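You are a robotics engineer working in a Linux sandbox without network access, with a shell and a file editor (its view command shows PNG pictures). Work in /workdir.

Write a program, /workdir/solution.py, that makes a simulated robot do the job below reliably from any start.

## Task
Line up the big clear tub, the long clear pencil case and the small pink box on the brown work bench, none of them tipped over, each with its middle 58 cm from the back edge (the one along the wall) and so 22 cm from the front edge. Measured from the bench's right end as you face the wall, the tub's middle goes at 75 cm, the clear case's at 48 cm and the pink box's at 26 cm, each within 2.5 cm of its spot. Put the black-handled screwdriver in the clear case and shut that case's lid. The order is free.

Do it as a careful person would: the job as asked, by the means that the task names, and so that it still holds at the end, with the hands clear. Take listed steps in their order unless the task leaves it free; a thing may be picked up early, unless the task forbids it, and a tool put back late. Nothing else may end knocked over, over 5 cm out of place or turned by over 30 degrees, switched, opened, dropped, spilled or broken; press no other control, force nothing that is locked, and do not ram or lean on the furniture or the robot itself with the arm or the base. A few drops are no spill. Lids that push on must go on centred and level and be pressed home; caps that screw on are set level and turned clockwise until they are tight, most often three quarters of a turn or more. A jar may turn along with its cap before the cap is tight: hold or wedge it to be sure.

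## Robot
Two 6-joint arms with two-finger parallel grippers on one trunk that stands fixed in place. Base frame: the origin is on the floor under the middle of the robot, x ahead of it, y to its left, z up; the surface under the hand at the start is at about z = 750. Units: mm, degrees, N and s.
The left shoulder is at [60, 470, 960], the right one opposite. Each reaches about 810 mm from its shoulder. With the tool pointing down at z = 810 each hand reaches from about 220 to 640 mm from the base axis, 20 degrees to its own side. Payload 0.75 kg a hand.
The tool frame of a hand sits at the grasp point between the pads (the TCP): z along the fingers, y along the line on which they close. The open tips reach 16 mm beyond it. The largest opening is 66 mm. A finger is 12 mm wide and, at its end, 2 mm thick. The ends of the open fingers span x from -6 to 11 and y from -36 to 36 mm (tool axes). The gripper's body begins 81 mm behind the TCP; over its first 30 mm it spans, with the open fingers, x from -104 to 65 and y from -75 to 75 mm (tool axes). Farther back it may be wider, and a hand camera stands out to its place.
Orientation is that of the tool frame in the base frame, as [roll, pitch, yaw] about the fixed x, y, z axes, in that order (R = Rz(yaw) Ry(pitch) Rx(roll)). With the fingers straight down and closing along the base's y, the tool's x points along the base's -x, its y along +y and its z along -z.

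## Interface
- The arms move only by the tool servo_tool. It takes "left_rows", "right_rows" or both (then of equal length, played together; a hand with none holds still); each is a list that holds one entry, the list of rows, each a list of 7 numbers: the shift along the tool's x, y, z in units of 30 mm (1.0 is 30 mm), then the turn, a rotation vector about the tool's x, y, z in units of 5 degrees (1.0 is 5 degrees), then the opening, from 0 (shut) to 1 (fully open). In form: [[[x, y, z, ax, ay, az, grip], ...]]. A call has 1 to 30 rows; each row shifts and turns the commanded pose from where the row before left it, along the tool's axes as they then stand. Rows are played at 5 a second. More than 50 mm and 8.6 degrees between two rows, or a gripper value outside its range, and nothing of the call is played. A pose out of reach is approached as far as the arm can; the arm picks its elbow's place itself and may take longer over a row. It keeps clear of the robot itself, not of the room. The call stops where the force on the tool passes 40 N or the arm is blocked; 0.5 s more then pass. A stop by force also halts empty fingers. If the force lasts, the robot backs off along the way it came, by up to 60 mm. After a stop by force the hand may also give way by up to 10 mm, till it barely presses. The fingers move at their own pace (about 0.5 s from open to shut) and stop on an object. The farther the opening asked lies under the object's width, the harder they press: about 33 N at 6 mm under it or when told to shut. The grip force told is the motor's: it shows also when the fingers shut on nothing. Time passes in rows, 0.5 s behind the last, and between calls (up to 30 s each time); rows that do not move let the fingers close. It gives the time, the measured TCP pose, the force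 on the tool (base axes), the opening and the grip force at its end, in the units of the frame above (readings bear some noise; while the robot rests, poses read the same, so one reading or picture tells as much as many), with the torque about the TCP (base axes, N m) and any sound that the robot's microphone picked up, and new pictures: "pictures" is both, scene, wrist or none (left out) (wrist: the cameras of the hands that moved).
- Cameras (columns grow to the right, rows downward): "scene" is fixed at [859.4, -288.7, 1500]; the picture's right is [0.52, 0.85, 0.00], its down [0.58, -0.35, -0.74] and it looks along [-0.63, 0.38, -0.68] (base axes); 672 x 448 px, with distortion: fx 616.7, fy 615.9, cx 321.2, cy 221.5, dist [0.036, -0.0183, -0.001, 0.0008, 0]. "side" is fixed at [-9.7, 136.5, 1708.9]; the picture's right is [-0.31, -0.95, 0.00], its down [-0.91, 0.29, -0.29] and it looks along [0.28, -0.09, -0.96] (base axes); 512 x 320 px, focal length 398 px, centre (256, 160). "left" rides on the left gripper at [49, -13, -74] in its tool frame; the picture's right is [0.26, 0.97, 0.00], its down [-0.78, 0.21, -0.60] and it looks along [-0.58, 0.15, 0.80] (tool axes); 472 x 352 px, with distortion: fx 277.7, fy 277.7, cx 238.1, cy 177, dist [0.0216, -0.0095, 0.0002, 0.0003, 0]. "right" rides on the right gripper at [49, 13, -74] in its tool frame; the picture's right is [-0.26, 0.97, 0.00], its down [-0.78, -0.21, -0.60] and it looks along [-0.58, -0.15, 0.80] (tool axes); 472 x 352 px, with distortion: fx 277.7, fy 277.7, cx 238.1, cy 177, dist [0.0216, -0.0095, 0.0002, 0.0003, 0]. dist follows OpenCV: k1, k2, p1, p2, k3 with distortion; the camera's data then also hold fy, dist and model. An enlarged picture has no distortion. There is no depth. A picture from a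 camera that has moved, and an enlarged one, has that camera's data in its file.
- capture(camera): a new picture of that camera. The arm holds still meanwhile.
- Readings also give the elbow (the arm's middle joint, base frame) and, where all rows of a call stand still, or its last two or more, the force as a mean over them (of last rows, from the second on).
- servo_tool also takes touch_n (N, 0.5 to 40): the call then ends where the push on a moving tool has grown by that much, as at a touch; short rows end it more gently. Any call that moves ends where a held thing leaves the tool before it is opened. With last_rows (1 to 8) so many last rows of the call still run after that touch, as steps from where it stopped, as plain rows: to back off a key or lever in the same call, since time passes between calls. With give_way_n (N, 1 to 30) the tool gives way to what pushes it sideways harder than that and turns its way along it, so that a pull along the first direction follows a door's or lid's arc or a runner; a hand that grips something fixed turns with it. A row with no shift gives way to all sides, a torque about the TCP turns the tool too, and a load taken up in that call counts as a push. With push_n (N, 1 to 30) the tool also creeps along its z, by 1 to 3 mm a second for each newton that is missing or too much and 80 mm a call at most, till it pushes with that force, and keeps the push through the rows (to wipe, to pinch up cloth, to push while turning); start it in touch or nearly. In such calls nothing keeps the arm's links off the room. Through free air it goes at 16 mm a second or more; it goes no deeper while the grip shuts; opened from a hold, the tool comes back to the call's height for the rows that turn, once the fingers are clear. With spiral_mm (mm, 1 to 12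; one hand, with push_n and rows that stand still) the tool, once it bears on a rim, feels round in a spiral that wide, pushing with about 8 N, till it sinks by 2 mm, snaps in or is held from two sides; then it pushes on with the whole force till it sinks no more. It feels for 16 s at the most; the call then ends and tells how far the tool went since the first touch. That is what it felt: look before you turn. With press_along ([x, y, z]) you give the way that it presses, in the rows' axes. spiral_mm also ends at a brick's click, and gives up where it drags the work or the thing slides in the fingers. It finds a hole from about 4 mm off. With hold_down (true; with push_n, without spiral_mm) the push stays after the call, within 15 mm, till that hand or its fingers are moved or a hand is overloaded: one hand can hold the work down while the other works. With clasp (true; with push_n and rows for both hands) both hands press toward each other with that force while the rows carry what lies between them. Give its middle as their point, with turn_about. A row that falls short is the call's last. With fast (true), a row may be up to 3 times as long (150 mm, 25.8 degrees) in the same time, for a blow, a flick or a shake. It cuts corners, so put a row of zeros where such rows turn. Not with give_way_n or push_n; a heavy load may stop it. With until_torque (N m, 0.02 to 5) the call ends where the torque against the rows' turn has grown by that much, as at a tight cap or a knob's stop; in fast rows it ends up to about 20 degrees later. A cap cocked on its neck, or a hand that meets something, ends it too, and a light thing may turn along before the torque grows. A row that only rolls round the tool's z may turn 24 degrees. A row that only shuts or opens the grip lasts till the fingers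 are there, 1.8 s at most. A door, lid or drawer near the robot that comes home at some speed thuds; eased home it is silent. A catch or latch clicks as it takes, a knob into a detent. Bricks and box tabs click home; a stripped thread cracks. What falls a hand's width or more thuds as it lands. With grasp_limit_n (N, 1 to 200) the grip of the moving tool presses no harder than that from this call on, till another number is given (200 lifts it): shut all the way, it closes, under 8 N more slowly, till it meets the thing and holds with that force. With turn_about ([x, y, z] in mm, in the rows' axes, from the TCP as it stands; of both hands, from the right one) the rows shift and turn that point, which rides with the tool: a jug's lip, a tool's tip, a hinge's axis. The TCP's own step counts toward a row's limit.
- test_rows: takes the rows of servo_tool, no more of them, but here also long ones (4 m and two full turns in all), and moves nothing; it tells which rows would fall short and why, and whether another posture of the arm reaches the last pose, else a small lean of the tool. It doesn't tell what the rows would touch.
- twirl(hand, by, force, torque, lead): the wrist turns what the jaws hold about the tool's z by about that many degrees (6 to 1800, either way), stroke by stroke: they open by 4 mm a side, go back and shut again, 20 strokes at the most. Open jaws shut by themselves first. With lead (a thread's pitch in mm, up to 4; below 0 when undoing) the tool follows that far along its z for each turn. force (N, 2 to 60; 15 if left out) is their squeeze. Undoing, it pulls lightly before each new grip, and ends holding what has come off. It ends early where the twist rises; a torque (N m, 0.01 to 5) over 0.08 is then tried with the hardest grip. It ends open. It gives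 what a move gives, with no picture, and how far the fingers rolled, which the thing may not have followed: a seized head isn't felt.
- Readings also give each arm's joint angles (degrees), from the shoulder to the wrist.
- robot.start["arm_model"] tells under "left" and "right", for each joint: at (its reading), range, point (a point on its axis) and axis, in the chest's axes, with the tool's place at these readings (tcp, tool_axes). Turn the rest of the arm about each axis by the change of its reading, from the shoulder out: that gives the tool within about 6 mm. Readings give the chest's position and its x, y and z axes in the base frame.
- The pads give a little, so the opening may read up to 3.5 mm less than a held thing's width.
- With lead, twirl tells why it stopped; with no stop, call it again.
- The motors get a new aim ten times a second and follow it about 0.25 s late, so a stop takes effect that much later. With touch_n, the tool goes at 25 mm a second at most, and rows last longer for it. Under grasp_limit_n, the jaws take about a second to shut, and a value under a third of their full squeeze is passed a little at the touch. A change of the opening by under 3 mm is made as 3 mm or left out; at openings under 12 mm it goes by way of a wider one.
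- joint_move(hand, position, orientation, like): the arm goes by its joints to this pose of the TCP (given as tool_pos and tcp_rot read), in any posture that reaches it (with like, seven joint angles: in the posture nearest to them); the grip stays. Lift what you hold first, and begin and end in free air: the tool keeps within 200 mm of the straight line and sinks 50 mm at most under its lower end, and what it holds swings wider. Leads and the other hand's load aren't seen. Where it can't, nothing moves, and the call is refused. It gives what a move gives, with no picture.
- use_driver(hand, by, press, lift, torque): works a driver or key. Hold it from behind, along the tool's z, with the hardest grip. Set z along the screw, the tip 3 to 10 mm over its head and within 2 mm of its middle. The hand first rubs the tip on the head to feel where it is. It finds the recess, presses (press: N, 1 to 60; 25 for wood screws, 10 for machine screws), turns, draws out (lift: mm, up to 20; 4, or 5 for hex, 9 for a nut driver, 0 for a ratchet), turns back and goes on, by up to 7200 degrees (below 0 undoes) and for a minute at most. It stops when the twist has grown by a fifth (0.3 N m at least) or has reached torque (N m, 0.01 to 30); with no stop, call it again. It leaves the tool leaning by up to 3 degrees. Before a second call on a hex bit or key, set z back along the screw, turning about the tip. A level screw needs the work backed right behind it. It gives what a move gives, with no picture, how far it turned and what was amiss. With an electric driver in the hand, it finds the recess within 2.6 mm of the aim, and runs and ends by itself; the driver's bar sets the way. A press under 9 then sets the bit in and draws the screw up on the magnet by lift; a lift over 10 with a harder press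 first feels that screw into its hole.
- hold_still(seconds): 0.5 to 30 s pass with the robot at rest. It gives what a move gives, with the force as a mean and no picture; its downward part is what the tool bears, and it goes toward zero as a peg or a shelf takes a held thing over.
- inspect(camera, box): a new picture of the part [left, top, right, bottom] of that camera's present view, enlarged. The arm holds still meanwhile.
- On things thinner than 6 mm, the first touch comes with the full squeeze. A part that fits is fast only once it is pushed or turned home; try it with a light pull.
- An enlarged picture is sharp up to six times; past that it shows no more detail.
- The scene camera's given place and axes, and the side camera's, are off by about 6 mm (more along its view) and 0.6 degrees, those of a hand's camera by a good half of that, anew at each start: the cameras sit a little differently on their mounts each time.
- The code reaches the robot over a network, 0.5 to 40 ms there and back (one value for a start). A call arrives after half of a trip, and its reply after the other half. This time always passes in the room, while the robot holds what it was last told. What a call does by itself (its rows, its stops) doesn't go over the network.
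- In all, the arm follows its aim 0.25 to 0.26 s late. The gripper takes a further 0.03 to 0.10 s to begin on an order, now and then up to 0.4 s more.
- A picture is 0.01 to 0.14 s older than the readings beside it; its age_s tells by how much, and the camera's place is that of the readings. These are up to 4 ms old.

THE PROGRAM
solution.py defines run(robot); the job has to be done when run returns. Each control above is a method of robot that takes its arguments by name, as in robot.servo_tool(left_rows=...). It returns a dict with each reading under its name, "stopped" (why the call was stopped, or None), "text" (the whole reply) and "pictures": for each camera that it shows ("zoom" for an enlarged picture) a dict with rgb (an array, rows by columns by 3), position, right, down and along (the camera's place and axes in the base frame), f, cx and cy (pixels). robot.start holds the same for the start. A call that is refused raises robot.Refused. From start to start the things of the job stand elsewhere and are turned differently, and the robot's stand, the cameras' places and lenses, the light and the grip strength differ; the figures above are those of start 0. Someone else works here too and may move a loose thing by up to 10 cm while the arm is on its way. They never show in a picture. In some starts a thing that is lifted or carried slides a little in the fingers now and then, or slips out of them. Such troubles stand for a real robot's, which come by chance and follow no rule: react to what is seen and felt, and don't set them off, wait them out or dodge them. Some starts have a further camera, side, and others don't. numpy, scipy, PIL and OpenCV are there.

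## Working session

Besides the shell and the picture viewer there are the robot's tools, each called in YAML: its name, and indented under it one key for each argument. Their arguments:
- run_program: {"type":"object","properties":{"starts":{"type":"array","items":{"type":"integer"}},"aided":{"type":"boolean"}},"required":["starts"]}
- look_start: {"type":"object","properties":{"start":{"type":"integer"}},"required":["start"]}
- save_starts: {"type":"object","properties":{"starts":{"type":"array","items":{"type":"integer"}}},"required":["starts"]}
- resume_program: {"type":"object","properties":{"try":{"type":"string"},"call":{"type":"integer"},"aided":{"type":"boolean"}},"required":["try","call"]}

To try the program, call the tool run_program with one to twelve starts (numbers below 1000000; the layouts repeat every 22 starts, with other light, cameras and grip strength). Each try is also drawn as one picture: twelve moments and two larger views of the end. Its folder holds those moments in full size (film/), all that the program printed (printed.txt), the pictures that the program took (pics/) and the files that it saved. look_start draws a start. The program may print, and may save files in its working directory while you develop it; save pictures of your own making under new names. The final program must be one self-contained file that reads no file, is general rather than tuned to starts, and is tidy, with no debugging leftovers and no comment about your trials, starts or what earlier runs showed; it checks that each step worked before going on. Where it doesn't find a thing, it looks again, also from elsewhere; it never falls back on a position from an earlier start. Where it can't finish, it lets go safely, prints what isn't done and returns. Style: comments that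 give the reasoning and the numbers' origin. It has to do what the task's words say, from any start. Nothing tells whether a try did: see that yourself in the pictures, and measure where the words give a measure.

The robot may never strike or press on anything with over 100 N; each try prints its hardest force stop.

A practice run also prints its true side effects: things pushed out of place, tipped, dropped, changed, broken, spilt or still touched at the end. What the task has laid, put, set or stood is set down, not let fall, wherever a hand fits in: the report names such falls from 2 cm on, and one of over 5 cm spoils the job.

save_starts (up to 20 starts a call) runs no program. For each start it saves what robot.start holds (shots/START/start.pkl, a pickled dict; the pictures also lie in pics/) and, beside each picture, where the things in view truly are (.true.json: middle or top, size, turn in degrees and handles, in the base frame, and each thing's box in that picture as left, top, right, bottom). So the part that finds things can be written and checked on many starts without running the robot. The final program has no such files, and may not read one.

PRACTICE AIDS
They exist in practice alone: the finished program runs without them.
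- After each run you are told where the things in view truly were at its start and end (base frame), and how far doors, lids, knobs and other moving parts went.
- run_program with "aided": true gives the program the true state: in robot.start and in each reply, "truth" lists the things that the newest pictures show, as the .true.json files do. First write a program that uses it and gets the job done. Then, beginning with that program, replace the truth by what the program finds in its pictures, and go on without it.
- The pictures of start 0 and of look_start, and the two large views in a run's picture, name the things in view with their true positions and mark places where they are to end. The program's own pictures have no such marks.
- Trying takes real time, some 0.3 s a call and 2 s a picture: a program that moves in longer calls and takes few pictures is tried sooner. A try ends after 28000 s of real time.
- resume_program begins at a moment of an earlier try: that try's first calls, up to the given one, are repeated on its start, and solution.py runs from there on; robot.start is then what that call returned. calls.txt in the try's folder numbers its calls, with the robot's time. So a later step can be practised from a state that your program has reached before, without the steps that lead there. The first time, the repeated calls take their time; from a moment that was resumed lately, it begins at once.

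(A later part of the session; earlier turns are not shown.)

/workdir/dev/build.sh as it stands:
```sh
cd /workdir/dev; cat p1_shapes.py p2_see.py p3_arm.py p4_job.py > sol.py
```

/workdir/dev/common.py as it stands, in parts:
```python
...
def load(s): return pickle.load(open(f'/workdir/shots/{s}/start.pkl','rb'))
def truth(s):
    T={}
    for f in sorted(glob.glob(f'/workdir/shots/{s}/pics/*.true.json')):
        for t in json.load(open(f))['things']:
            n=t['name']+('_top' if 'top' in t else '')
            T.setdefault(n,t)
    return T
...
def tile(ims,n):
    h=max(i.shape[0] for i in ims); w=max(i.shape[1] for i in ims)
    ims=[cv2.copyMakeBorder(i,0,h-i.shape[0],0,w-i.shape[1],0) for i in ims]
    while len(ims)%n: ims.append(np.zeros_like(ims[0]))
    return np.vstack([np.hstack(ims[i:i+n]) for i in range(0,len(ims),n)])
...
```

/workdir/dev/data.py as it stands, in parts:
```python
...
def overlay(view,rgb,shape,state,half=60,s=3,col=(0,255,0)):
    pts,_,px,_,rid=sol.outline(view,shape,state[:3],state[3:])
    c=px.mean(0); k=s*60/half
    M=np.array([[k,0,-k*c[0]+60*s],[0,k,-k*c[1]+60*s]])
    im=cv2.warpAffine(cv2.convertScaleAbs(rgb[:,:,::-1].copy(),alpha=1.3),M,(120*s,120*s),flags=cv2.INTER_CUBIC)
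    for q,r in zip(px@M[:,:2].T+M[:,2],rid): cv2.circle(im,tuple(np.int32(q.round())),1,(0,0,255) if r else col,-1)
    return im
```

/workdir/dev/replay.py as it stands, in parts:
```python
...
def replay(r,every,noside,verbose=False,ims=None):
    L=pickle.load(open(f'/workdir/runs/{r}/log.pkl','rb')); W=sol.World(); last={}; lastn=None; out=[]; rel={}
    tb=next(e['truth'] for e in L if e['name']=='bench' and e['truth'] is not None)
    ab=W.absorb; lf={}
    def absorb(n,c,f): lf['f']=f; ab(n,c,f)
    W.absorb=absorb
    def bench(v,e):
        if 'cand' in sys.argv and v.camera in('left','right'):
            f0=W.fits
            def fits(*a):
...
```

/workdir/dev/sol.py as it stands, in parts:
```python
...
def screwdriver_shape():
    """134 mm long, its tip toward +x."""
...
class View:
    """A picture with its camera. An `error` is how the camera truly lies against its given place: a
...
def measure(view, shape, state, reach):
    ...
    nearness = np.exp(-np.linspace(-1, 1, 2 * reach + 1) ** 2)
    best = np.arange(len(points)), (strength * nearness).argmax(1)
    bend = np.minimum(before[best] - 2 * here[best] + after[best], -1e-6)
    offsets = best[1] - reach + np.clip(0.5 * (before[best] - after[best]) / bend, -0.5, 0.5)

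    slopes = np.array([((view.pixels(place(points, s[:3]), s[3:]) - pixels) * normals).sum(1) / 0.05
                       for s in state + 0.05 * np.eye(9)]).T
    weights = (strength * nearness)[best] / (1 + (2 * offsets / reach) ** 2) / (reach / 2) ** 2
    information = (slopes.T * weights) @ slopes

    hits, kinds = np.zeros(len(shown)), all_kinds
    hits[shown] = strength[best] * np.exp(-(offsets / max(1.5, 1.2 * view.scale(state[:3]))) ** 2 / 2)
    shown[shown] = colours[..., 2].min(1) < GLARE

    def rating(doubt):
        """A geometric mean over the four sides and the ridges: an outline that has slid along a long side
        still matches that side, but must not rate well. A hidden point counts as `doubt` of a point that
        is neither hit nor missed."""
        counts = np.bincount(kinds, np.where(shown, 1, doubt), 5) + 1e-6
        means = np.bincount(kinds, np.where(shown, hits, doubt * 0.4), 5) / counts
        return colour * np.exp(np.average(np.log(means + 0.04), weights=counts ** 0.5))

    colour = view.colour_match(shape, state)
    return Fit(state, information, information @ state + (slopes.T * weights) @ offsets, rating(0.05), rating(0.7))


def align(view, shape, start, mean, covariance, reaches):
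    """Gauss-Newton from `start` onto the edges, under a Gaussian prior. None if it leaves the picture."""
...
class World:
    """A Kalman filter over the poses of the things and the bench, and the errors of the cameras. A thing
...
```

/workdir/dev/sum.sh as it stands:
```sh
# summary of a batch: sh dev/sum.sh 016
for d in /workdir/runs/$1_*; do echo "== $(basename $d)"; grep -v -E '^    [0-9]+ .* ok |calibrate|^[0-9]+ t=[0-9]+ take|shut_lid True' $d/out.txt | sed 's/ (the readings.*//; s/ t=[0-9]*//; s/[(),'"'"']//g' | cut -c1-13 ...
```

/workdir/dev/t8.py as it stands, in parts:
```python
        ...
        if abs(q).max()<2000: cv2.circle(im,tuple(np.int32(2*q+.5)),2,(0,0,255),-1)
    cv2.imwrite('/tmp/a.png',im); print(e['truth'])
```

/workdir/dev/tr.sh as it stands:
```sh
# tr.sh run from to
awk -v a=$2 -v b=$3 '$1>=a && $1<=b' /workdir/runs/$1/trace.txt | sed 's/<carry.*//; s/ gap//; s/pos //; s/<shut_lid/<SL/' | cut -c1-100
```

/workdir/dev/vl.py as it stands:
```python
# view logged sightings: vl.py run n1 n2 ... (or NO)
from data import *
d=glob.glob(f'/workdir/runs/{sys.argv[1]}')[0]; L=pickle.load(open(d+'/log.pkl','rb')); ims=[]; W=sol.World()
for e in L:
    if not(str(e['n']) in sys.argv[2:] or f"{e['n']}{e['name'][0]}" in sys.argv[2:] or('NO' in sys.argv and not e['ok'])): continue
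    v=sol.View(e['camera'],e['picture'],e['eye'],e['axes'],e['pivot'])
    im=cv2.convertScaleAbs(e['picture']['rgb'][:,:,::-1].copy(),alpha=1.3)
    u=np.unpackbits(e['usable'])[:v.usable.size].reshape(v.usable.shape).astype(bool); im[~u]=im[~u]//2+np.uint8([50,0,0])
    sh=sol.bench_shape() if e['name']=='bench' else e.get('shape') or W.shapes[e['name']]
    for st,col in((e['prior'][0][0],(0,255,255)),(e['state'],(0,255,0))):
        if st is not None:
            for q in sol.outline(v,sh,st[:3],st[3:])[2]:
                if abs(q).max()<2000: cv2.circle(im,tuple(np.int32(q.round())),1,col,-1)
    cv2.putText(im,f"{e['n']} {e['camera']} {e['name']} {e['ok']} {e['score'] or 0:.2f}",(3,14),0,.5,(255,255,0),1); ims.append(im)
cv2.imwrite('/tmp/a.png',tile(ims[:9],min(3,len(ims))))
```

```bash
cd /workdir; sh dev/sum.sh 018 | grep -v read_lid | awk '{k=$0; sub(/^[0-9]+ /,"",k); sub(/ [0-9]+s$/,"",k); if (c[k]++<2) print}' ; grep -h -B1 'lift_off<' runs/018_*/trace.txt | grep -v rise | sed 's/rot.*F/F/' | cut -c1-100 | grep -v '^--'
```

```text
== 018_start13
37 plan case right tips[0 -96 6] h0 t0 o36 bench [220 480 0] 5s
72 plan screwdriver left tips[-20 0 0] h0 t0 o44 case [1 0 -90] 6s
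Trouble: the screwdriver is not where it was
83 plan screwdriver None 0s
83 plan screwdriver None 0s
85 plan pink box right tips[0 51 6] h0 t0 o36 bench [220 260 0] 5s
121 plan tub left tips[-106 0 76] h90 t0 o44 bench [240 810 0] 8s
148 plan tub left tips[106 0 76] h90 t0 o44 bench [240 810 0] 1s
175 plan tub left tips[0 -106 76] h360 t0 o44 bench [240 810 0] 1s
203 plan tub left tips[0 106 76] h0 t0 o44 bench [240 810 -360] 2s
228 plan tub left tips[0 -106 76] h360 t0 o44 bench [240 810 0] 1s
256 plan tub left tips[0 106 76] h0 t0 o44 bench [240 810 -360] 1s
282 plan tub left tips[106 0 76] h-90 t0 o44 bench [240 810 0] 1s
312 plan tub left tips[-106 0 76] h270 t0 o44 bench [220 810 0] 1s
336 plan tub left tips[106 0 76] h90 t0 o44 bench [240 810 -360] 1s
364 plan tub left tips[-106 0 76] h270 t0 o44 bench [220 810 0] 1s
388 plan tub left tips[106 0 76] h90 t0 o44 bench [240 810 -360] 1s
490 plan tub left tips[106 0 76] h90 t0 o44 bench [220 810 -360] 1s
518 plan tub left tips[106 0 76] h-90 t0 o44 bench [240 810 0] 1s
777 plan tub left tips[106 0 76] h90 t0 o44 bench [220 810 -360] 1s
806 plan tub left tips[0 -106 76] h360 t0 o44 bench [220 810 0] 1s
834 plan tub left tips[0 106 76] h0 t0 o44 bench [220 810 -360] 1s
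Not done or not known to be; not found: tub
END {case: [3 7] pink: [-1 6] tub: [-3 64]} sd [-51 180 -65] lid 115.0 115.0
real 1911 calls 959
== 018_start19
    20 side case NO 0.44 e0.46 d[6 -2 1]  
37 plan case left tips[-4 96 8] h0 t24 o36 bench [220 480 0] 1s
109 plan pink box right tips[0 51 6] h0 t0 o36 bench [220 260 0] 0s
185 plan tub left tips[-106 0 76] h270 t0 o44 bench [220 750 0] 0s
241 plan screwdriver left tips[-20 0 1] h180 t10 o44 bench [90 619 90] 3s
      [255] left hand out of reach approached as far as the arm can: row 1 row 1: the arm would meet the robots body; short by 3.0
      [256] left hand out of reach approached as far as the arm can: row 1 row 1: the arm would meet the robots body; short by 3.0
290 plan screwdriver right tips[-20 0 2] h0 t20 o44 case [1 0 90] 5s
347 shut_lid False 
Not done: the case is not shut
END {case: [-7 -16] pink: [-5 -9] tub: [-2 -11]} sd [6 3 89] lid 115.0 115.0
real 583 calls 348
== 018_start2
    19 scene bench NO None d[-4 -10 -1]  
38 plan case right tips[0 -96 6] h0 t0 o36 bench [220 480 0] 4s
72 plan screwdriver left tips[-20 0 2] h0 t20 o44 case [1 0 -90] 6s
214 plan tub left tips[-106 0 76] h270 t0 o44 bench [220 750 0] 6s
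    243 scene bench NO None d[-1 -1 0]  
Done.
END {case: [-3 5] pink: [-4 -2] tub: [-2 -4]} sd [2 2 -89] lid -0.0 115.0
real 607 calls 244
== 018_start4
    18 scene screwd NO 0.33 e0.34 d[-302 -187 -151]  5s
    19 side screwd NO 0.45 e0.45 d[-302 -187 -151]  8s
    36 right screwd NO 0.41 e0.41 d[-302 -187 -151]  
75 plan screwdriver left tips[-20 0 1] h0 t10 o44 case [1 10 -90] 6s
Trouble: the screwdriver is not where it was
81 plan screwdriver left tips[-20 0 2] h180 t20 o44 case [1 10 90] 2s
Trouble: the fingers came down on something at the screwdriver
107 plan screwdriver left tips[-20 0 1] h180 t10 o44 bench [122 612 90] 2s
152 plan screwdriver right tips[-20 0 0] h0 t0 o44 case [1 0 90] 6s
Done.
END {case: [-5 -6] pink: [3 4] tub: [-7 0]} sd [5 0 88] lid -0.0 115.0
real 735 calls 320
== 018_start5
    19 side case NO 0.39 e0.41 d[-7 1 0]  
73 plan screwdriver left tips[-20 0 3] h180 t27 o44 case [1 0 90] 6s
      [185] heard: thud
END {case: [-8 5] pink: [-1 2] tub: [-6 -3]} sd [3 -2 93] lid -0.0 115.0
real 641 calls 255
== 018_start9
    19 side case NO 0.42 e0.46 d[-5 -8 0]  
104 plan screwdriver left tips[-20 0 1] h0 t10 o44 case [1 10 -90] 9s
      [207] heard: thud
250 plan pink box right tips[0 -51 6] h0 t0 o36 bench [220 260 0] 5s
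    313 scene case NO 0.46 e0.46 d[0 4 -2]  
334 drag_case True 
356 drag_case True 
END {case: [5 3] pink: [4 1] tub: [-4 3]} sd [7 10 -84] lid -0.0 115.0
real 910 calls 361
175 r 2r 9 pos 401 -137 796 F 2 0 18 gap 0.0  case[-1, 5, -1] lid -0  glide<shut_lid
176 r 4r 61 pos 398 -130 825 F 5 6 -8 gap 0.0  case[-3, 5, -2] lid -0  lift_off<shut_lid
248 r 2r 9 pos 394 -140 796 F 5 2 17 gap 0.0  case[-4, -5, -1] lid -0  glide<shut_lid
249 r 4r 60 pos 394 -134 827 F 10 13 -5 gap 0.0  case[-5, -6, -2] lid -0  lift_off<shut_lid
185 r 2r 9 pos 393 -139 796 F 2 -3 16 gap 0.0  case[-7, 5, -2] lid -0  glide<shut_lid
186 r 4r 61 pos 396 -132 824 F 10 10 -8 gap 0.0  case[-8, 5, -2] lid -0  lift_off<shut_lid
207 l 2r 9 pos 400 -16 798 F 4 -4 12 gap 0.0  case[6, -13, 0] lid -0  glide<shut_lid
208 l 4r 74 pos 400 -24 836 F 6 -12 -7 gap 0.0  case[5, -12, 1] lid -0  lift_off<shut_lid
332 r 1r 7 pos 399 -63 797 F 15 10 17 gap 0.0  case[1, 0, 0] lid -0  drag_case<to_spot
333 r 4r 68 pos 388 -54 821 F 5 6 -9 gap 0.0  case[-10, 4, 1] lid -0  lift_off<drag_case<to_spot
354 r 2r 8 pos 400 -63 796 F -11 -8 13 gap 0.0  case[2, 4, 1] lid -0  drag_case<to_spot
355 r 4r 67 pos 410 -58 827 F 7 9 -7 gap 0.0  case[5, 3, 1] lid -0  lift_off<drag_case<to_spot
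```

```bash
cd /workdir; cut -c1-120 runs/018_start19/out.txt | sed "s/[(),']//g" | sed -n '14,200p' | grep -v 'bench ok'; ls runs/018_start19/film
```

```text
    20 side screwd ok 0.85 e0.85 d[2 2 0]  
    29 right case ok 0.82 e0.76 d[2 7 0]  7s
    31 right pink b ok 0.83 e0.83 d[3 3 0]  7s
    34 left tub ok 0.89 e0.68 d[0 3 1]  
    36 left screwd ok 0.88 e0.88 d[1 2 0]  
37 t=61 plan case left tips[-4 96 8] h0 t24 o36 bench [220 480 0] 1s
    40 left case ok 0.86 e0.78 d[0 2 0]  
    43 left case ok 0.77 e0.56 d[0 1 0]  
    46 left case ok 0.81 e0.58 d[0 1 0]  
51 t=78 take case left tips[-4 96 10] h0 t24 o36 gap 1.9 off [1 -4 0] Fz 4 
    71 right case ok 0.91 e0.83 d[-5 2 0]  
88 t=106 plan screwdriver None 15s
108 t=106 plan screwdriver None 12s
109 t=106 plan pink box right tips[0 51 6] h0 t0 o36 bench [220 260 0] 0s
    112 right pink b ok 0.88 e0.88 d[1 0 0]  
    115 right pink b ok 0.80 e0.72 d[1 0 0]  
    118 right pink b ok 0.85 e0.75 d[1 0 0]  
124 t=124 take pink box right tips[0 51 4] h0 t0 o36 gap 1.9 off [-1 -1 0] Fz 6 
    143 right pink b ok 0.86 e0.86 d[1 -6 -1]  
164 t=146 plan screwdriver None 19s
184 t=146 plan screwdriver None 13s
185 t=146 plan tub left tips[-106 0 76] h270 t0 o44 bench [220 750 0] 0s
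    187 left tub ok 0.86 e0.66 d[-1 2 0]  
    190 left tub ok 0.84 e0.62 d[0 2 0]  
    192 left tub ok 0.83 e0.62 d[0 2 0]  
197 t=160 take tub left tips[-106 0 75] h270 t0 o44 gap 2.8 off [0 1 -1] Fz 6 
    212 left tub ok 0.88 e0.73 d[-2 1 0]  
233 t=180 plan screwdriver None 18s
241 t=180 plan screwdriver left tips[-20 0 1] h180 t10 o44 bench [90 619 90] 3s
    244 left screwd ok 0.84 e0.83 d[0 0 0]  
    246 left screwd ok 0.78 e0.69 d[0 1 0]  
    249 left screwd ok 0.74 e0.66 d[0 1 0]  
      [255] left hand out of reach approached as far as the arm can: row 1 row 1: the arm would meet the robots body;
      [256] left hand out of reach approached as far as the arm can: row 1 row 1: the arm would meet the robots body;
262 t=203 take screwdriver left tips[-20 0 7] h180 t10 o44 gap 17.6 off [-4 6 0] Fz -1 
    288 left screwd ok 0.88 e0.88 d[9 -12 1]  
290 t=233 plan screwdriver right tips[-20 0 2] h0 t20 o44 case [1 0 90] 5s
    293 right screwd ok 0.85 e0.85 d[7 -1 1]  
    296 right screwd ok 0.90 e0.77 d[0 0 1]  
    299 right screwd ok 0.90 e0.81 d[-1 1 1]  
317 t=261 take screwdriver right tips[-20 0 8] h0 t20 o44 gap 17.6 off [-1 -3 0] Fz -3 
    329 right case ok 0.78 e0.56 d[-2 -1 0]  
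    345 right case ok 0.91 e0.85 d[0 4 0]  4s
    347 right screwd ok 0.80 e0.79 d[4 3 1]  
347 t=296 shut_lid False 
Not done: the case is not shut
END {case: [-7 -16] pink: [-5 -9] tub: [-2 -11]} sd [6 3 89] lid 115.0 115.0
real 583 calls 348
00_0s.png
01_17s.png
02_42s.png
03_63s.png
04_80s.png
05_104s.png
06_122s.png
07_153s.png
08_180s.png
09_212s.png
10_264s.png
11_300s.png
```

View /workdir/runs/018_start19/film.png

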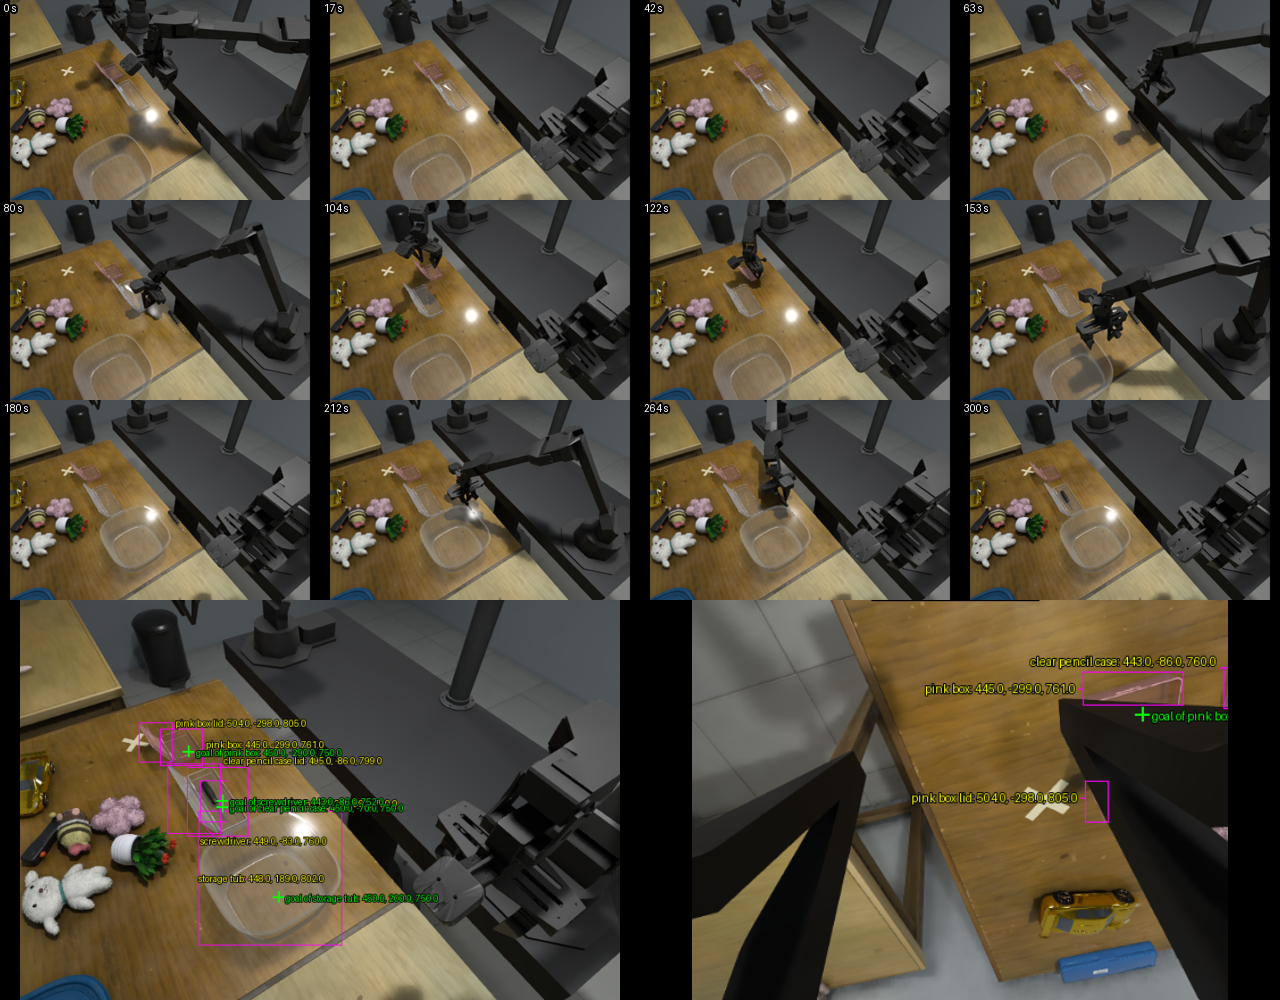

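```bash
cd /workdir; grep bench runs/018_start19/out.txt | grep -v plan | awk '{printf "%s %s %s %s%s%s | ", $1,substr($2,1,2),$5,$7,$8,$9} END {print ""}'; grep -h "take ('screw" runs/018_*/out.txt | sed "s/[(),']//g"; sh dev/tr.sh 018_start19 250 263; sh dev/tr.sh 018_start19 303 318;  sh dev/tr.sh 018_start4 91 104; grep -n -B1 -A1 "came down" runs/018_start4/out.txt | cut -c1-100
```

```text
13 ri 0.68 d[6,-23,1] | 16 ri 0.74 d[0,-17,1] | 19 sc 0.78 d[2,-19,1] | 20 si 0.74 d[3,-12,0] | 22 le 0.68 d[3,-11,0] | 25 le 0.65 d[3,-11,0] | 112 ri 0.62 d[-1,-11,0] | 143 ri 0.65 d[-1,-10,0] | 187 le 0.66 d[-1,-9,0] | 244 le 0.64 d[0,-10,0] | 246 le 0.74 d[-1,-10,0] | 249 le 0.73 d[-1,-10,0] | 293 ri 0.68 d[0,-11,0] | 
262 t=203 take screwdriver left tips[-20 0 7] h180 t10 o44 gap 17.6 off [-4 6 0] Fz -1 
317 t=261 take screwdriver right tips[-20 0 8] h0 t20 o44 gap 17.6 off [-1 -3 0] Fz -3 
97 t=130 take screwdriver left tips[-20 0 10] h0 t20 o44 gap 17.6 off [-3 4 0] Fz -2 
128 t=165 take screwdriver left tips[-20 0 11] h180 t10 o44 gap 17.7 off [-5 5 0] Fz -2 
174 t=218 take screwdriver right tips[-20 0 7] h0 t0 o44 gap 17.7 off [-3 -4 0] Fz 1 
96 t=129 take screwdriver left tips[-20 0 4] h180 t27 o44 gap 17.5 off [-1 3 0] Fz 0 
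126 t=164 take screwdriver left tips[-20 0 10] h0 t10 o44 gap 17.5 off [-5 6 0] Fz -4 
250 l 1r 11 246 158 799 rot 178 10 83 F 2 -2 6 43.6  take
251 l 2r 12 246 157 786 rot 178 10 83 F 2 -2 6 43.6  glide<skim<take
252 l 2r 12 246 157 775 rot 178 10 83 F 3 -2 6 43.6  glide<skim<take
253 l 1r 3 245 157 772 rot 178 10 83 F 3 -2 6 43.6  skim<take
254 l 1r 3 245 158 768 rot 179 10 83 F 0 -1 7 43.6  skim<take
255 l 1r 3 245 158 768 rot 178 10 83 F 2 -2 5 43.6  skim<take
256 l 1r 3 245 158 768 rot 179 10 83 F 1 0 6 43.6  skim<take
257 l 1r 2 244 158 768 rot 179 9 83 F 1 -2 0 43.6  skim<take
258 l 1r 2 244 159 768 rot 179 9 83 F 4 -4 -3 43.6  skim<take
259 l 1r 3 243 160 768 rot 179 9 83 F 3 -4 -6 43.6  skim<take
260 l 1r 3 242 162 768 rot 179 8 83 F 4 -7 -10 43.6  skim<take
261 l 1r 2 242 162 770 rot 180 8 83 F 6 -6 -9 43.6  skim<take
262 l 1r 0 242 162 770 rot 179 8 83 F 6 -10 -1 17.6  grip<take
263 l 2r 10 242 160 780 rot 179 10 83 F 7 -10 -8 17.5  glide<bring
303 r 1r 3 312 41 770 rot -178 21 -86 F -7 -11 6 43.9  skim<take
304 r 1r 4 315 42 770 rot -177 21 -86 F -8 -12 9 43.5  skim<take
305 r 1r 3 316 43 770 rot -177 22 -86 F -5 -8 12 43.2  skim<take
306 r 1r 3 316 43 770 rot -177 22 -86 F -3 -3 10 43.2  skim<take
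307 r 1r 3 316 43 770 rot -177 22 -86 F -4 -4 7 43.2  skim<take
308 r 1r 3 316 43 770 rot -177 22 -86 F -1 -2 4 43.3  skim<take
309 r 1r 3 316 43 770 rot -177 22 -86 F -1 0 1 43.5  skim<take
310 r 1r 3 316 43 770 rot -177 21 -86 F 1 2 -2 43.8  skim<take
311 r 1r 3 315 42 770 rot -177 21 -85 F 2 5 -3 44.0  skim<take
312 r 1r 2 315 41 770 rot -177 21 -85 F 0 3 -3 44.1  skim<take
313 r 1r 3 314 41 770 rot -177 21 -85 F 2 5 -6 44.0  skim<take
314 r 1r 3 314 40 770 rot -177 20 -85 F 7 14 -8 43.9  skim<take
315 r 1r 2 314 39 770 rot -178 20 -86 F 8 14 -9 43.9  skim<take
316 r 1r 3 314 38 772 rot -178 20 -86 F 6 13 -8 43.9  skim<take
317 r 1r 0 314 38 772 rot -178 20 -86 F 8 16 -3 17.6  grip<take
318 r 2r 10 313 38 781 rot -177 20 -86 F 10 18 -7 17.6  glide<bring
91 l 1r 14 325 178 791 rot -177 21 151 F 0 -2 5 43.9  take
92 l 2r 12 326 178 779 rot -178 21 152 F 2 -4 5 43.9  glide<skim<take
93 l 2r 10 325 177 770 rot -177 21 151 F -1 0 12 44.2  glide<skim<take
94 l 1r 3 326 177 770 rot -177 21 152 F -5 1 22 44.2  skim<take
95 l 1r 2 325 177 770 rot -177 21 151 F -4 5 8 44.2  skim<take
96 l 1r 2 325 177 770 rot -177 21 151 F -2 2 1 43.9  skim<take
97 l 1r 2 325 177 770 rot -177 21 151 F 1 -1 -1 43.7  skim<take
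98 l 1r 2 324 178 770 rot -177 20 151 F 6 -5 -3 43.7  skim<take
99 l 1r 3 323 179 770 rot -177 20 152 F 7 -7 -7 43.9  skim<take
100 l 1r 2 322 180 770 rot -177 20 152 F 8 -8 -11 43.9  skim<take
101 l 1r 2 322 181 772 rot -177 20 152 F 7 -10 -10 43.9  skim<take
102 l 2r 12 321 181 783 rot -177 20 152 F 7 -9 -9 43.9  glide<rise<let_go
103 l 2r 12 320 183 795 rot -178 19 151 F 5 -7 -9 43.9  glide<rise<let_go
104 l 3r 111 320 190 902 rot -178 19 152 F -2 1 -9 43.9  rise<let_go
37-    90 left screwd ok 0.58 e0.56 d[4, 1, 0]  
38:Trouble: the fingers came down on something at the screwdriver
39-    106 left screwd ok 0.83 e0.83 d[5, 1, 0]  
```

```bash
cd /workdir/dev; cat > t9.py <<'E'
# hand z error as seen on each kind of thing, with a free z
from data import *
import collections
R=collections.defaultdict(list); W=sol.World()
for d in sorted(glob.glob('/workdir/runs/018_*')+glob.glob('/workdir/runs/017_*')):
    L=pickle.load(open(d+'/log.pkl','rb')); row=collections.defaultdict(list)
    for e in L[:110]:
        if not e['ok'] or e['camera'] not in('left','right') or e['name']=='bench': continue
        if e['pivot'][2]>(940 if e['name']=='tub' else 870): continue
        v=sol.View(e['camera'],e['picture'],e['eye'],e['axes'],e['pivot']); v.usable=np.unpackbits(e['usable'])[:v.usable.size].reshape(v.usable.shape).astype(bool)
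        sh=e['shape'] if e['name']!='screwdriver' else sol.screwdriver_shape(); st=e['state']
        f=sol.align(v,sh,st,st,np.diag(np.r_[15,15,10,.7,.7,.7,1,1,20]**2),(4,3,3,3))
        if f: k=e['camera'][0]+':'+e['name'][:4]; row[k].append(f.state[8]); R[e['name']].append(f.state[8])
    print(d[-11:],{k:round(float(np.median(x)),1) for k,x in sorted(row.items())})
print({k:(np.mean(x).round(1),np.std(x).round(1)) for k,x in R.items()})
E
python t9.py | tr -d "'"; grep -h calibrate ../runs/018_*/out.txt | cut -d' ' -f4- | tr '\n' ' '; for d in ../runs/017_* ../runs/018_*; do awk '/skim<take/ && !/glide/ {if (!a || $8<z) {z=$8; r=$11; h=$2}; a=1; next} a {printf "%s z%s t%s; ", h,z,r; a=0}' $d/trace.txt; echo; done
```

```text
/017_start0 {l:case: 0.5, l:scre: 3.6, l:tub: -1.6, r:pink: 1.2}
/017_start3 {l:case: 0.3, l:scre: -0.2, l:tub: -1.1, r:case: -1.3, r:pink: 0.8}
/017_start8 {l:case: 1.9, l:scre: 1.5, l:tub: -1.7, r:case: 0.4, r:pink: 2.3, r:scre: 1.2}
018_start13 {l:scre: 10.0, l:tub: -1.0, r:case: 0.1, r:pink: 0.6}
018_start19 {l:case: -2.1, l:scre: 3.1, l:tub: -2.7, r:case: 1.6, r:pink: 0.4, r:scre: 5.6}
/018_start2 {l:case: 0.7, l:scre: 7.0, l:tub: -1.3, r:case: 3.1, r:pink: 2.7}
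/018_start4 {l:case: 3.0, l:scre: 10.9, l:tub: -1.8, r:case: 4.2, r:pink: 2.1, r:scre: 6.8}
/018_start5 {l:case: 1.7, l:scre: 1.4, l:tub: -0.6, r:case: 1.4, r:pink: 1.6}
/018_start9 {l:case: 1.9, l:scre: 11.9, l:tub: -1.3, r:case: -1.0, r:pink: 0.8}
{case: (np.float64(0.6), np.float64(1.7)), screwdriver: (np.float64(5.4), np.float64(4.5)), pink box: (np.float64(1.3), np.float64(0.8)), tub: (np.float64(-1.4), np.float64(0.9))}
[ 0.   0.1 -0.3  3.3  2.5 -3.8]  [-0.1 -0.1  0.2  1.9  0.8  1.2]  [ 0.1 -0.  -0.1 -0.5  1.2  1.1]  [ 0.2 -0.1 -0.2 -1.5  0.9 -2. ]  [-0.  -0.2 -0.3 -5.4  5.4  5. ]  [-0.1 -0.2  0.2 -0.2  2.8 -5.9]  [-0.1  0.2  0.   4.  -2.4 -0.4]  [-0.2  0.2  0.1  5.6  1.5  0.8]  [ 0.1  0.1 -0.1 -0.5  0.5  2.4]  [-0.1  0.2  0.   1.7  1.   1.4]  [ 0.1 -0.1 -0.2 -1.7  2.3 -0. ]  [-0.1 -0.1  0.2  0.9  0.6 -2.9]  l z766 t1; 
l z767 t7; 
l z769 t-2; r z768 t17; 

l z768 t10; r z770 t21; 
l z769 t20; 
l z770 t21; l z769 t11; r z764 t-3; 
l z767 t24; 
l z767 t10; 
```

```bash
cd /workdir/dev; cp sol.py /tmp/sol_before.py; python - <<'E'
s=open('p2_see.py').read()
s=s.replace('''    information = (slopes.T * weights) @ slopes
''','''    # Blur moves all steps in or out alike, by up to a pixel. Left in, that shift would pass for distance.
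    shared = weights * ~is_ridge
    weighted = slopes.T * weights - np.outer(slopes.T @ shared, shared) / (shared.sum() + 1)
    information = weighted @ slopes
''')
s=s.replace("information @ state + (slopes.T * weights) @ offsets","information @ state + weighted @ offsets")
open('p2_see.py','w').write(s)
s=open('t9.py').read()
s=s.replace("R[e['name']].append(f.state[8])","R[e['name']].append(f.state[8]); R[e['name']+' dscore'].append(10*(f.score-e['score']))")
open('t9.py','w').write(s)
E
sh build.sh; python t9.py | tr -d "'" | sed 's/np.float64//g'; cat cal2.py | head -30; cat score.py
```

```text
/017_start0 {l:case: 1.1, l:scre: 3.2, l:tub: -1.6, r:pink: 1.2}
/017_start3 {l:case: 0.4, l:scre: -3.5, l:tub: -1.1, r:case: -1.2, r:pink: 0.9}
/017_start8 {l:case: 2.3, l:scre: 1.0, l:tub: -1.7, r:case: 0.3, r:pink: 2.4, r:scre: 2.9}
018_start13 {l:scre: 7.8, l:tub: -1.1, r:case: 0.3, r:pink: 0.6}
018_start19 {l:case: -1.6, l:scre: 3.6, l:tub: -2.7, r:case: 1.5, r:pink: 0.6, r:scre: 3.7}
/018_start2 {l:case: 0.9, l:scre: 5.3, l:tub: -1.3, r:case: 3.5, r:pink: 2.8}
/018_start4 {l:case: 3.3, l:scre: 6.0, l:tub: -1.7, r:case: 4.5, r:pink: 2.3, r:scre: 7.8}
/018_start5 {l:case: 2.2, l:scre: 2.3, l:tub: -0.6, r:case: 1.8, r:pink: 2.0}
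/018_start9 {l:case: 2.2, l:scre: 8.4, l:tub: -1.3, r:case: -0.7, r:pink: 0.7}
{case: ((0.8), (1.8)), case dscore: ((-0.1), (0.1)), screwdriver: ((4.1), (3.7)), screwdriver dscore: ((0.0), (0.1)), pink box: ((1.5), (0.8)), pink box dscore: ((-0.0), (0.0)), tub: ((-1.4), (0.9)), tub dscore: ((-0.0), (0.0))}
from data import *
o=[]
for s in range(40):
    st=load(s)
    for h in ('left','right'):
        class R: start=st
        a=sol.Arm(R,sol.World(),h); fs=[]; al=sol.align
        sol.align=lambda *x:(fs.append(al(*x)) or fs[-1]); a.calibrate([st['pictures'][h]]); sol.align=al
        o.append([max(f.score for f in fs if f),*a.mount.axes@a.mount_error[3:],*a.mount_error[:3]])
o=np.array(o); print(np.sort(o[:,0]).round(2)); print(o.mean(0).round(2),o.std(0).round(2),abs(o).max(0).round(1))
from data import *
from multiprocessing import Pool
cv2.setNumThreads(1)
C=pickle.load(open('/workdir/dev/cand.pkl','rb')); D={(x[0],x[1]):x for x in list(old())+list(shots())}
names=sys.argv[1].split(','); W=sol.World()
def job(x):
    id,cam,p,T,st=D[x['id'],x['cam']]; v=mkview(cam,p,st); R=[]
    for good,s in x['R']:
        f=sol.measure(v,W.shapes[x['name']],s,3)
        if f is None or (not good and s[0]-x['corner'][0]<8): continue
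        R.append((good,f.evidence,f.score,s))
    g=max([r for r in R if r[0]],key=lambda r:r[1],default=(0,0,0,None)); b=max([r for r in R if not r[0]],key=lambda r:r[1],default=(0,0,0,None))
    return dict(x,good=g[1],gv=g[2],gs=g[3],bad=b[1],bv=b[2],bs=b[3])
if __name__=='__main__':
    with Pool(2) as P: R=P.map(job,[x for x in C if x['name'] in names],8)
    pickle.dump(R,open('/tmp/bench.pkl','wb'))
    for n in names:
        for kind in (('scene',),('side',),('left','right')):
            r=[x for x in R if x['name']==n and x['cam'] in kind]
            g=np.array([x['good'] for x in r if x['vis']>.5]); b=np.array([x['bad'] for x in r]); gv=[x['gv'] for x in r if x['vis']>.25]
            print(n,kind[0],len(g),'ev',np.percentile(g,[0,5,10,25,50]).round(2),'score',np.percentile(gv,[0,5,10,25,50]).round(2),'bad',np.percentile(b,[50,75,90,95,100]).round(2))
        print(' beaten:',[(x['id'],x['cam'],round(x['bad'],2),round(x['good'],2),round(x['vis'],1),(x['bs'][:3]-x['pose']).astype(int).tolist()) for x in R if x['name']==n and x['bad']>max(.45,x['good'])])
```

```bash
cd /workdir/dev; cat > t10.py <<'E'
from data import *
ims=[]
for r in '018_start9 018_start13 018_start4 017_start3 017_start0 018_start2'.split():
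    L=pickle.load(open(f'/workdir/runs/{r}/log.pkl','rb'))
    e=[e for e in L[:110] if e['ok'] and e['name']=='screwdriver' and e['pivot'][2]<870][0]
    v=sol.View(e['camera'],e['picture'],e['eye'],e['axes'],e['pivot']); v.usable=np.unpackbits(e['usable'])[:v.usable.size].reshape(v.usable.shape).astype(bool)
    st=e['state'].copy(); st[8]=0; sh=sol.screwdriver_shape()
    f=sol.align(v,sh,st,st,np.diag(np.r_[15,15,10,.7,.7,.7,1,1,.05]**2),(8,6,4,3,3,3))
    im=overlay(v,e['picture']['rgb'],sh,f.state,half=110,s=4); cv2.putText(im,f'{r} {f.score:.2f}',(3,14),0,.5,(255,255,0),1); ims.append(im)
cv2.imwrite('/tmp/a.png',tile(ims,3))
print({tuple(truth(s)['screwdriver']['size']) for s in range(40) if 'screwdriver' in truth(s)})
E
python t10.py
```

```text
{(134.0, 19.0, 16.0)}
```

View /tmp/a.png

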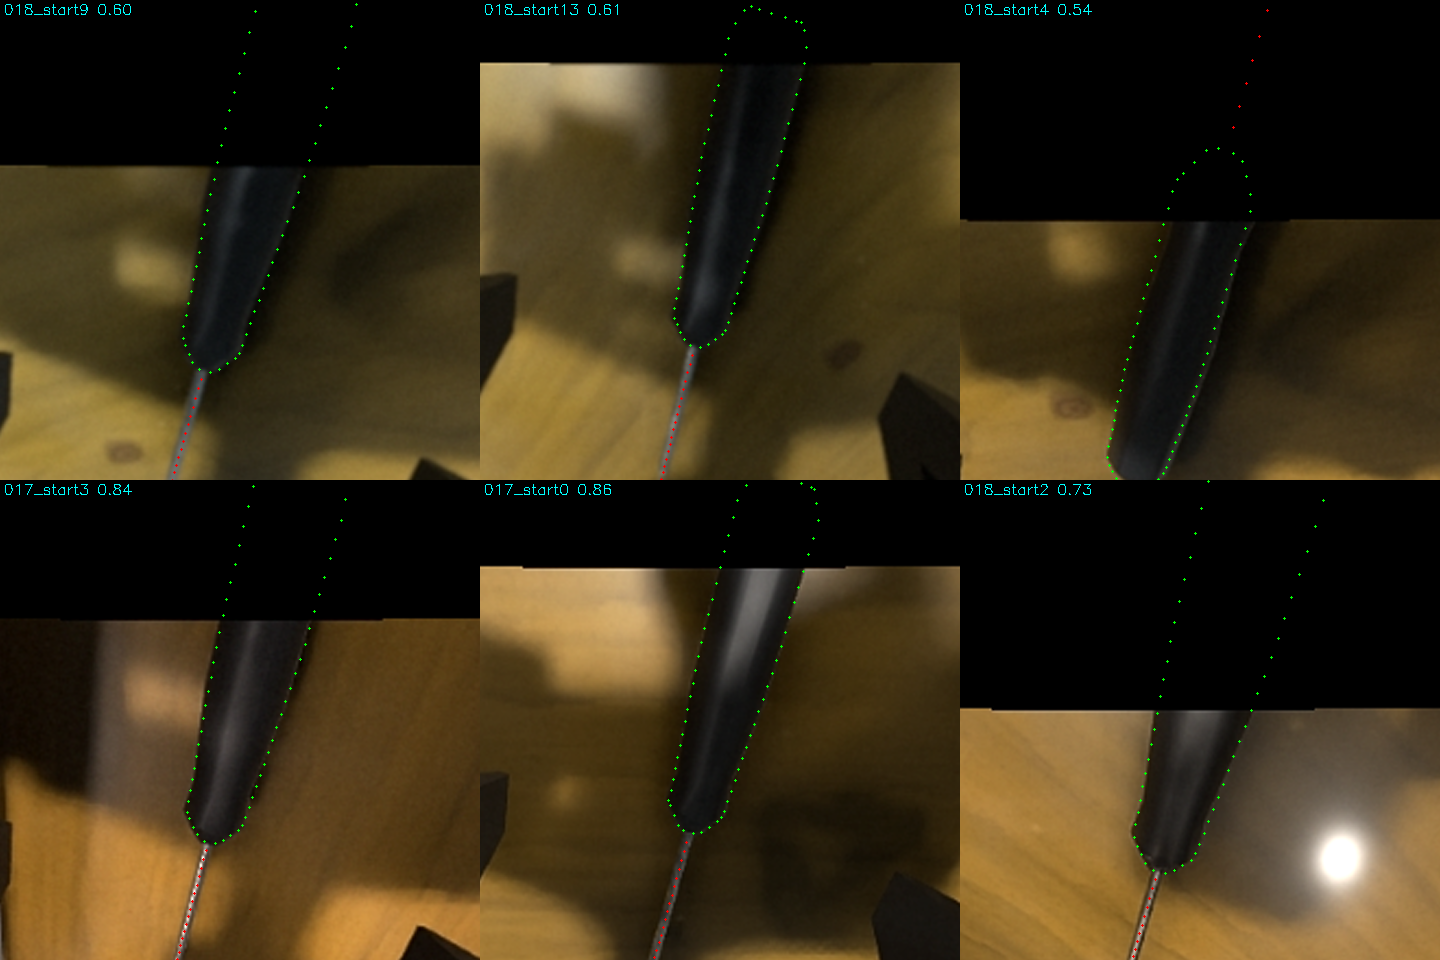

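```bash
cd /workdir/dev; python vl.py 018_start19 13 16 19b 20b 112b 143b; grep -E '^    (19|20|2[0-9]|3[0-9]|11[0-9]|143) ' ../runs/018_start19/out.txt | cut -c1-70; grep calib ../runs/018_start19/out.txt
```

```text
    19 scene bench ok 0.78 e0.75 d[2, -19, 1]  
    19 scene case ok 0.71 e0.71 d[5, -3, 1]  7s
    19 scene pink b ok 0.80 e0.80 d[7, -4, 0]  5s
    19 scene tub ok 0.91 e0.83 d[1, -1, 1]  
    19 scene screwd ok 0.69 e0.69 d[2, 1, 1]  5s
    20 side bench ok 0.74 e0.61 d[3, -12, 0]  
    20 side case NO 0.44 e0.46 d[6, -2, 1]  
    20 side pink b ok 0.67 e0.67 d[5, -1, 0]  
    20 side tub ok 0.91 e0.91 d[1, 0, 1]  
    20 side screwd ok 0.85 e0.85 d[2, 2, 0]  
    22 left bench ok 0.68 e0.52 d[3, -11, 0]  
    25 left bench ok 0.65 e0.50 d[3, -11, 0]  
    29 right case ok 0.82 e0.76 d[2, 7, 0]  7s
    31 right pink b ok 0.83 e0.83 d[3, 3, 0]  7s
    34 left tub ok 0.89 e0.68 d[0, 3, 1]  
    36 left screwd ok 0.88 e0.88 d[1, 2, 0]  
    112 right pink b ok 0.88 e0.88 d[1, 0, 0]  
    112 right bench ok 0.62 e0.48 d[-1, -11, 0]  
    115 right pink b ok 0.80 e0.72 d[1, 0, 0]  
    118 right pink b ok 0.85 e0.75 d[1, 0, 0]  
    143 right pink b ok 0.86 e0.86 d[1, -6, -1]  
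    143 right bench ok 0.65 e0.51 d[-1, -10, 0]  
5 t=5 calibrate [ 0.1 -0.  -0.1 -0.5  1.2  1.1] 
10 t=10 calibrate [ 0.2 -0.1 -0.2 -1.5  0.9 -2. ] 
```

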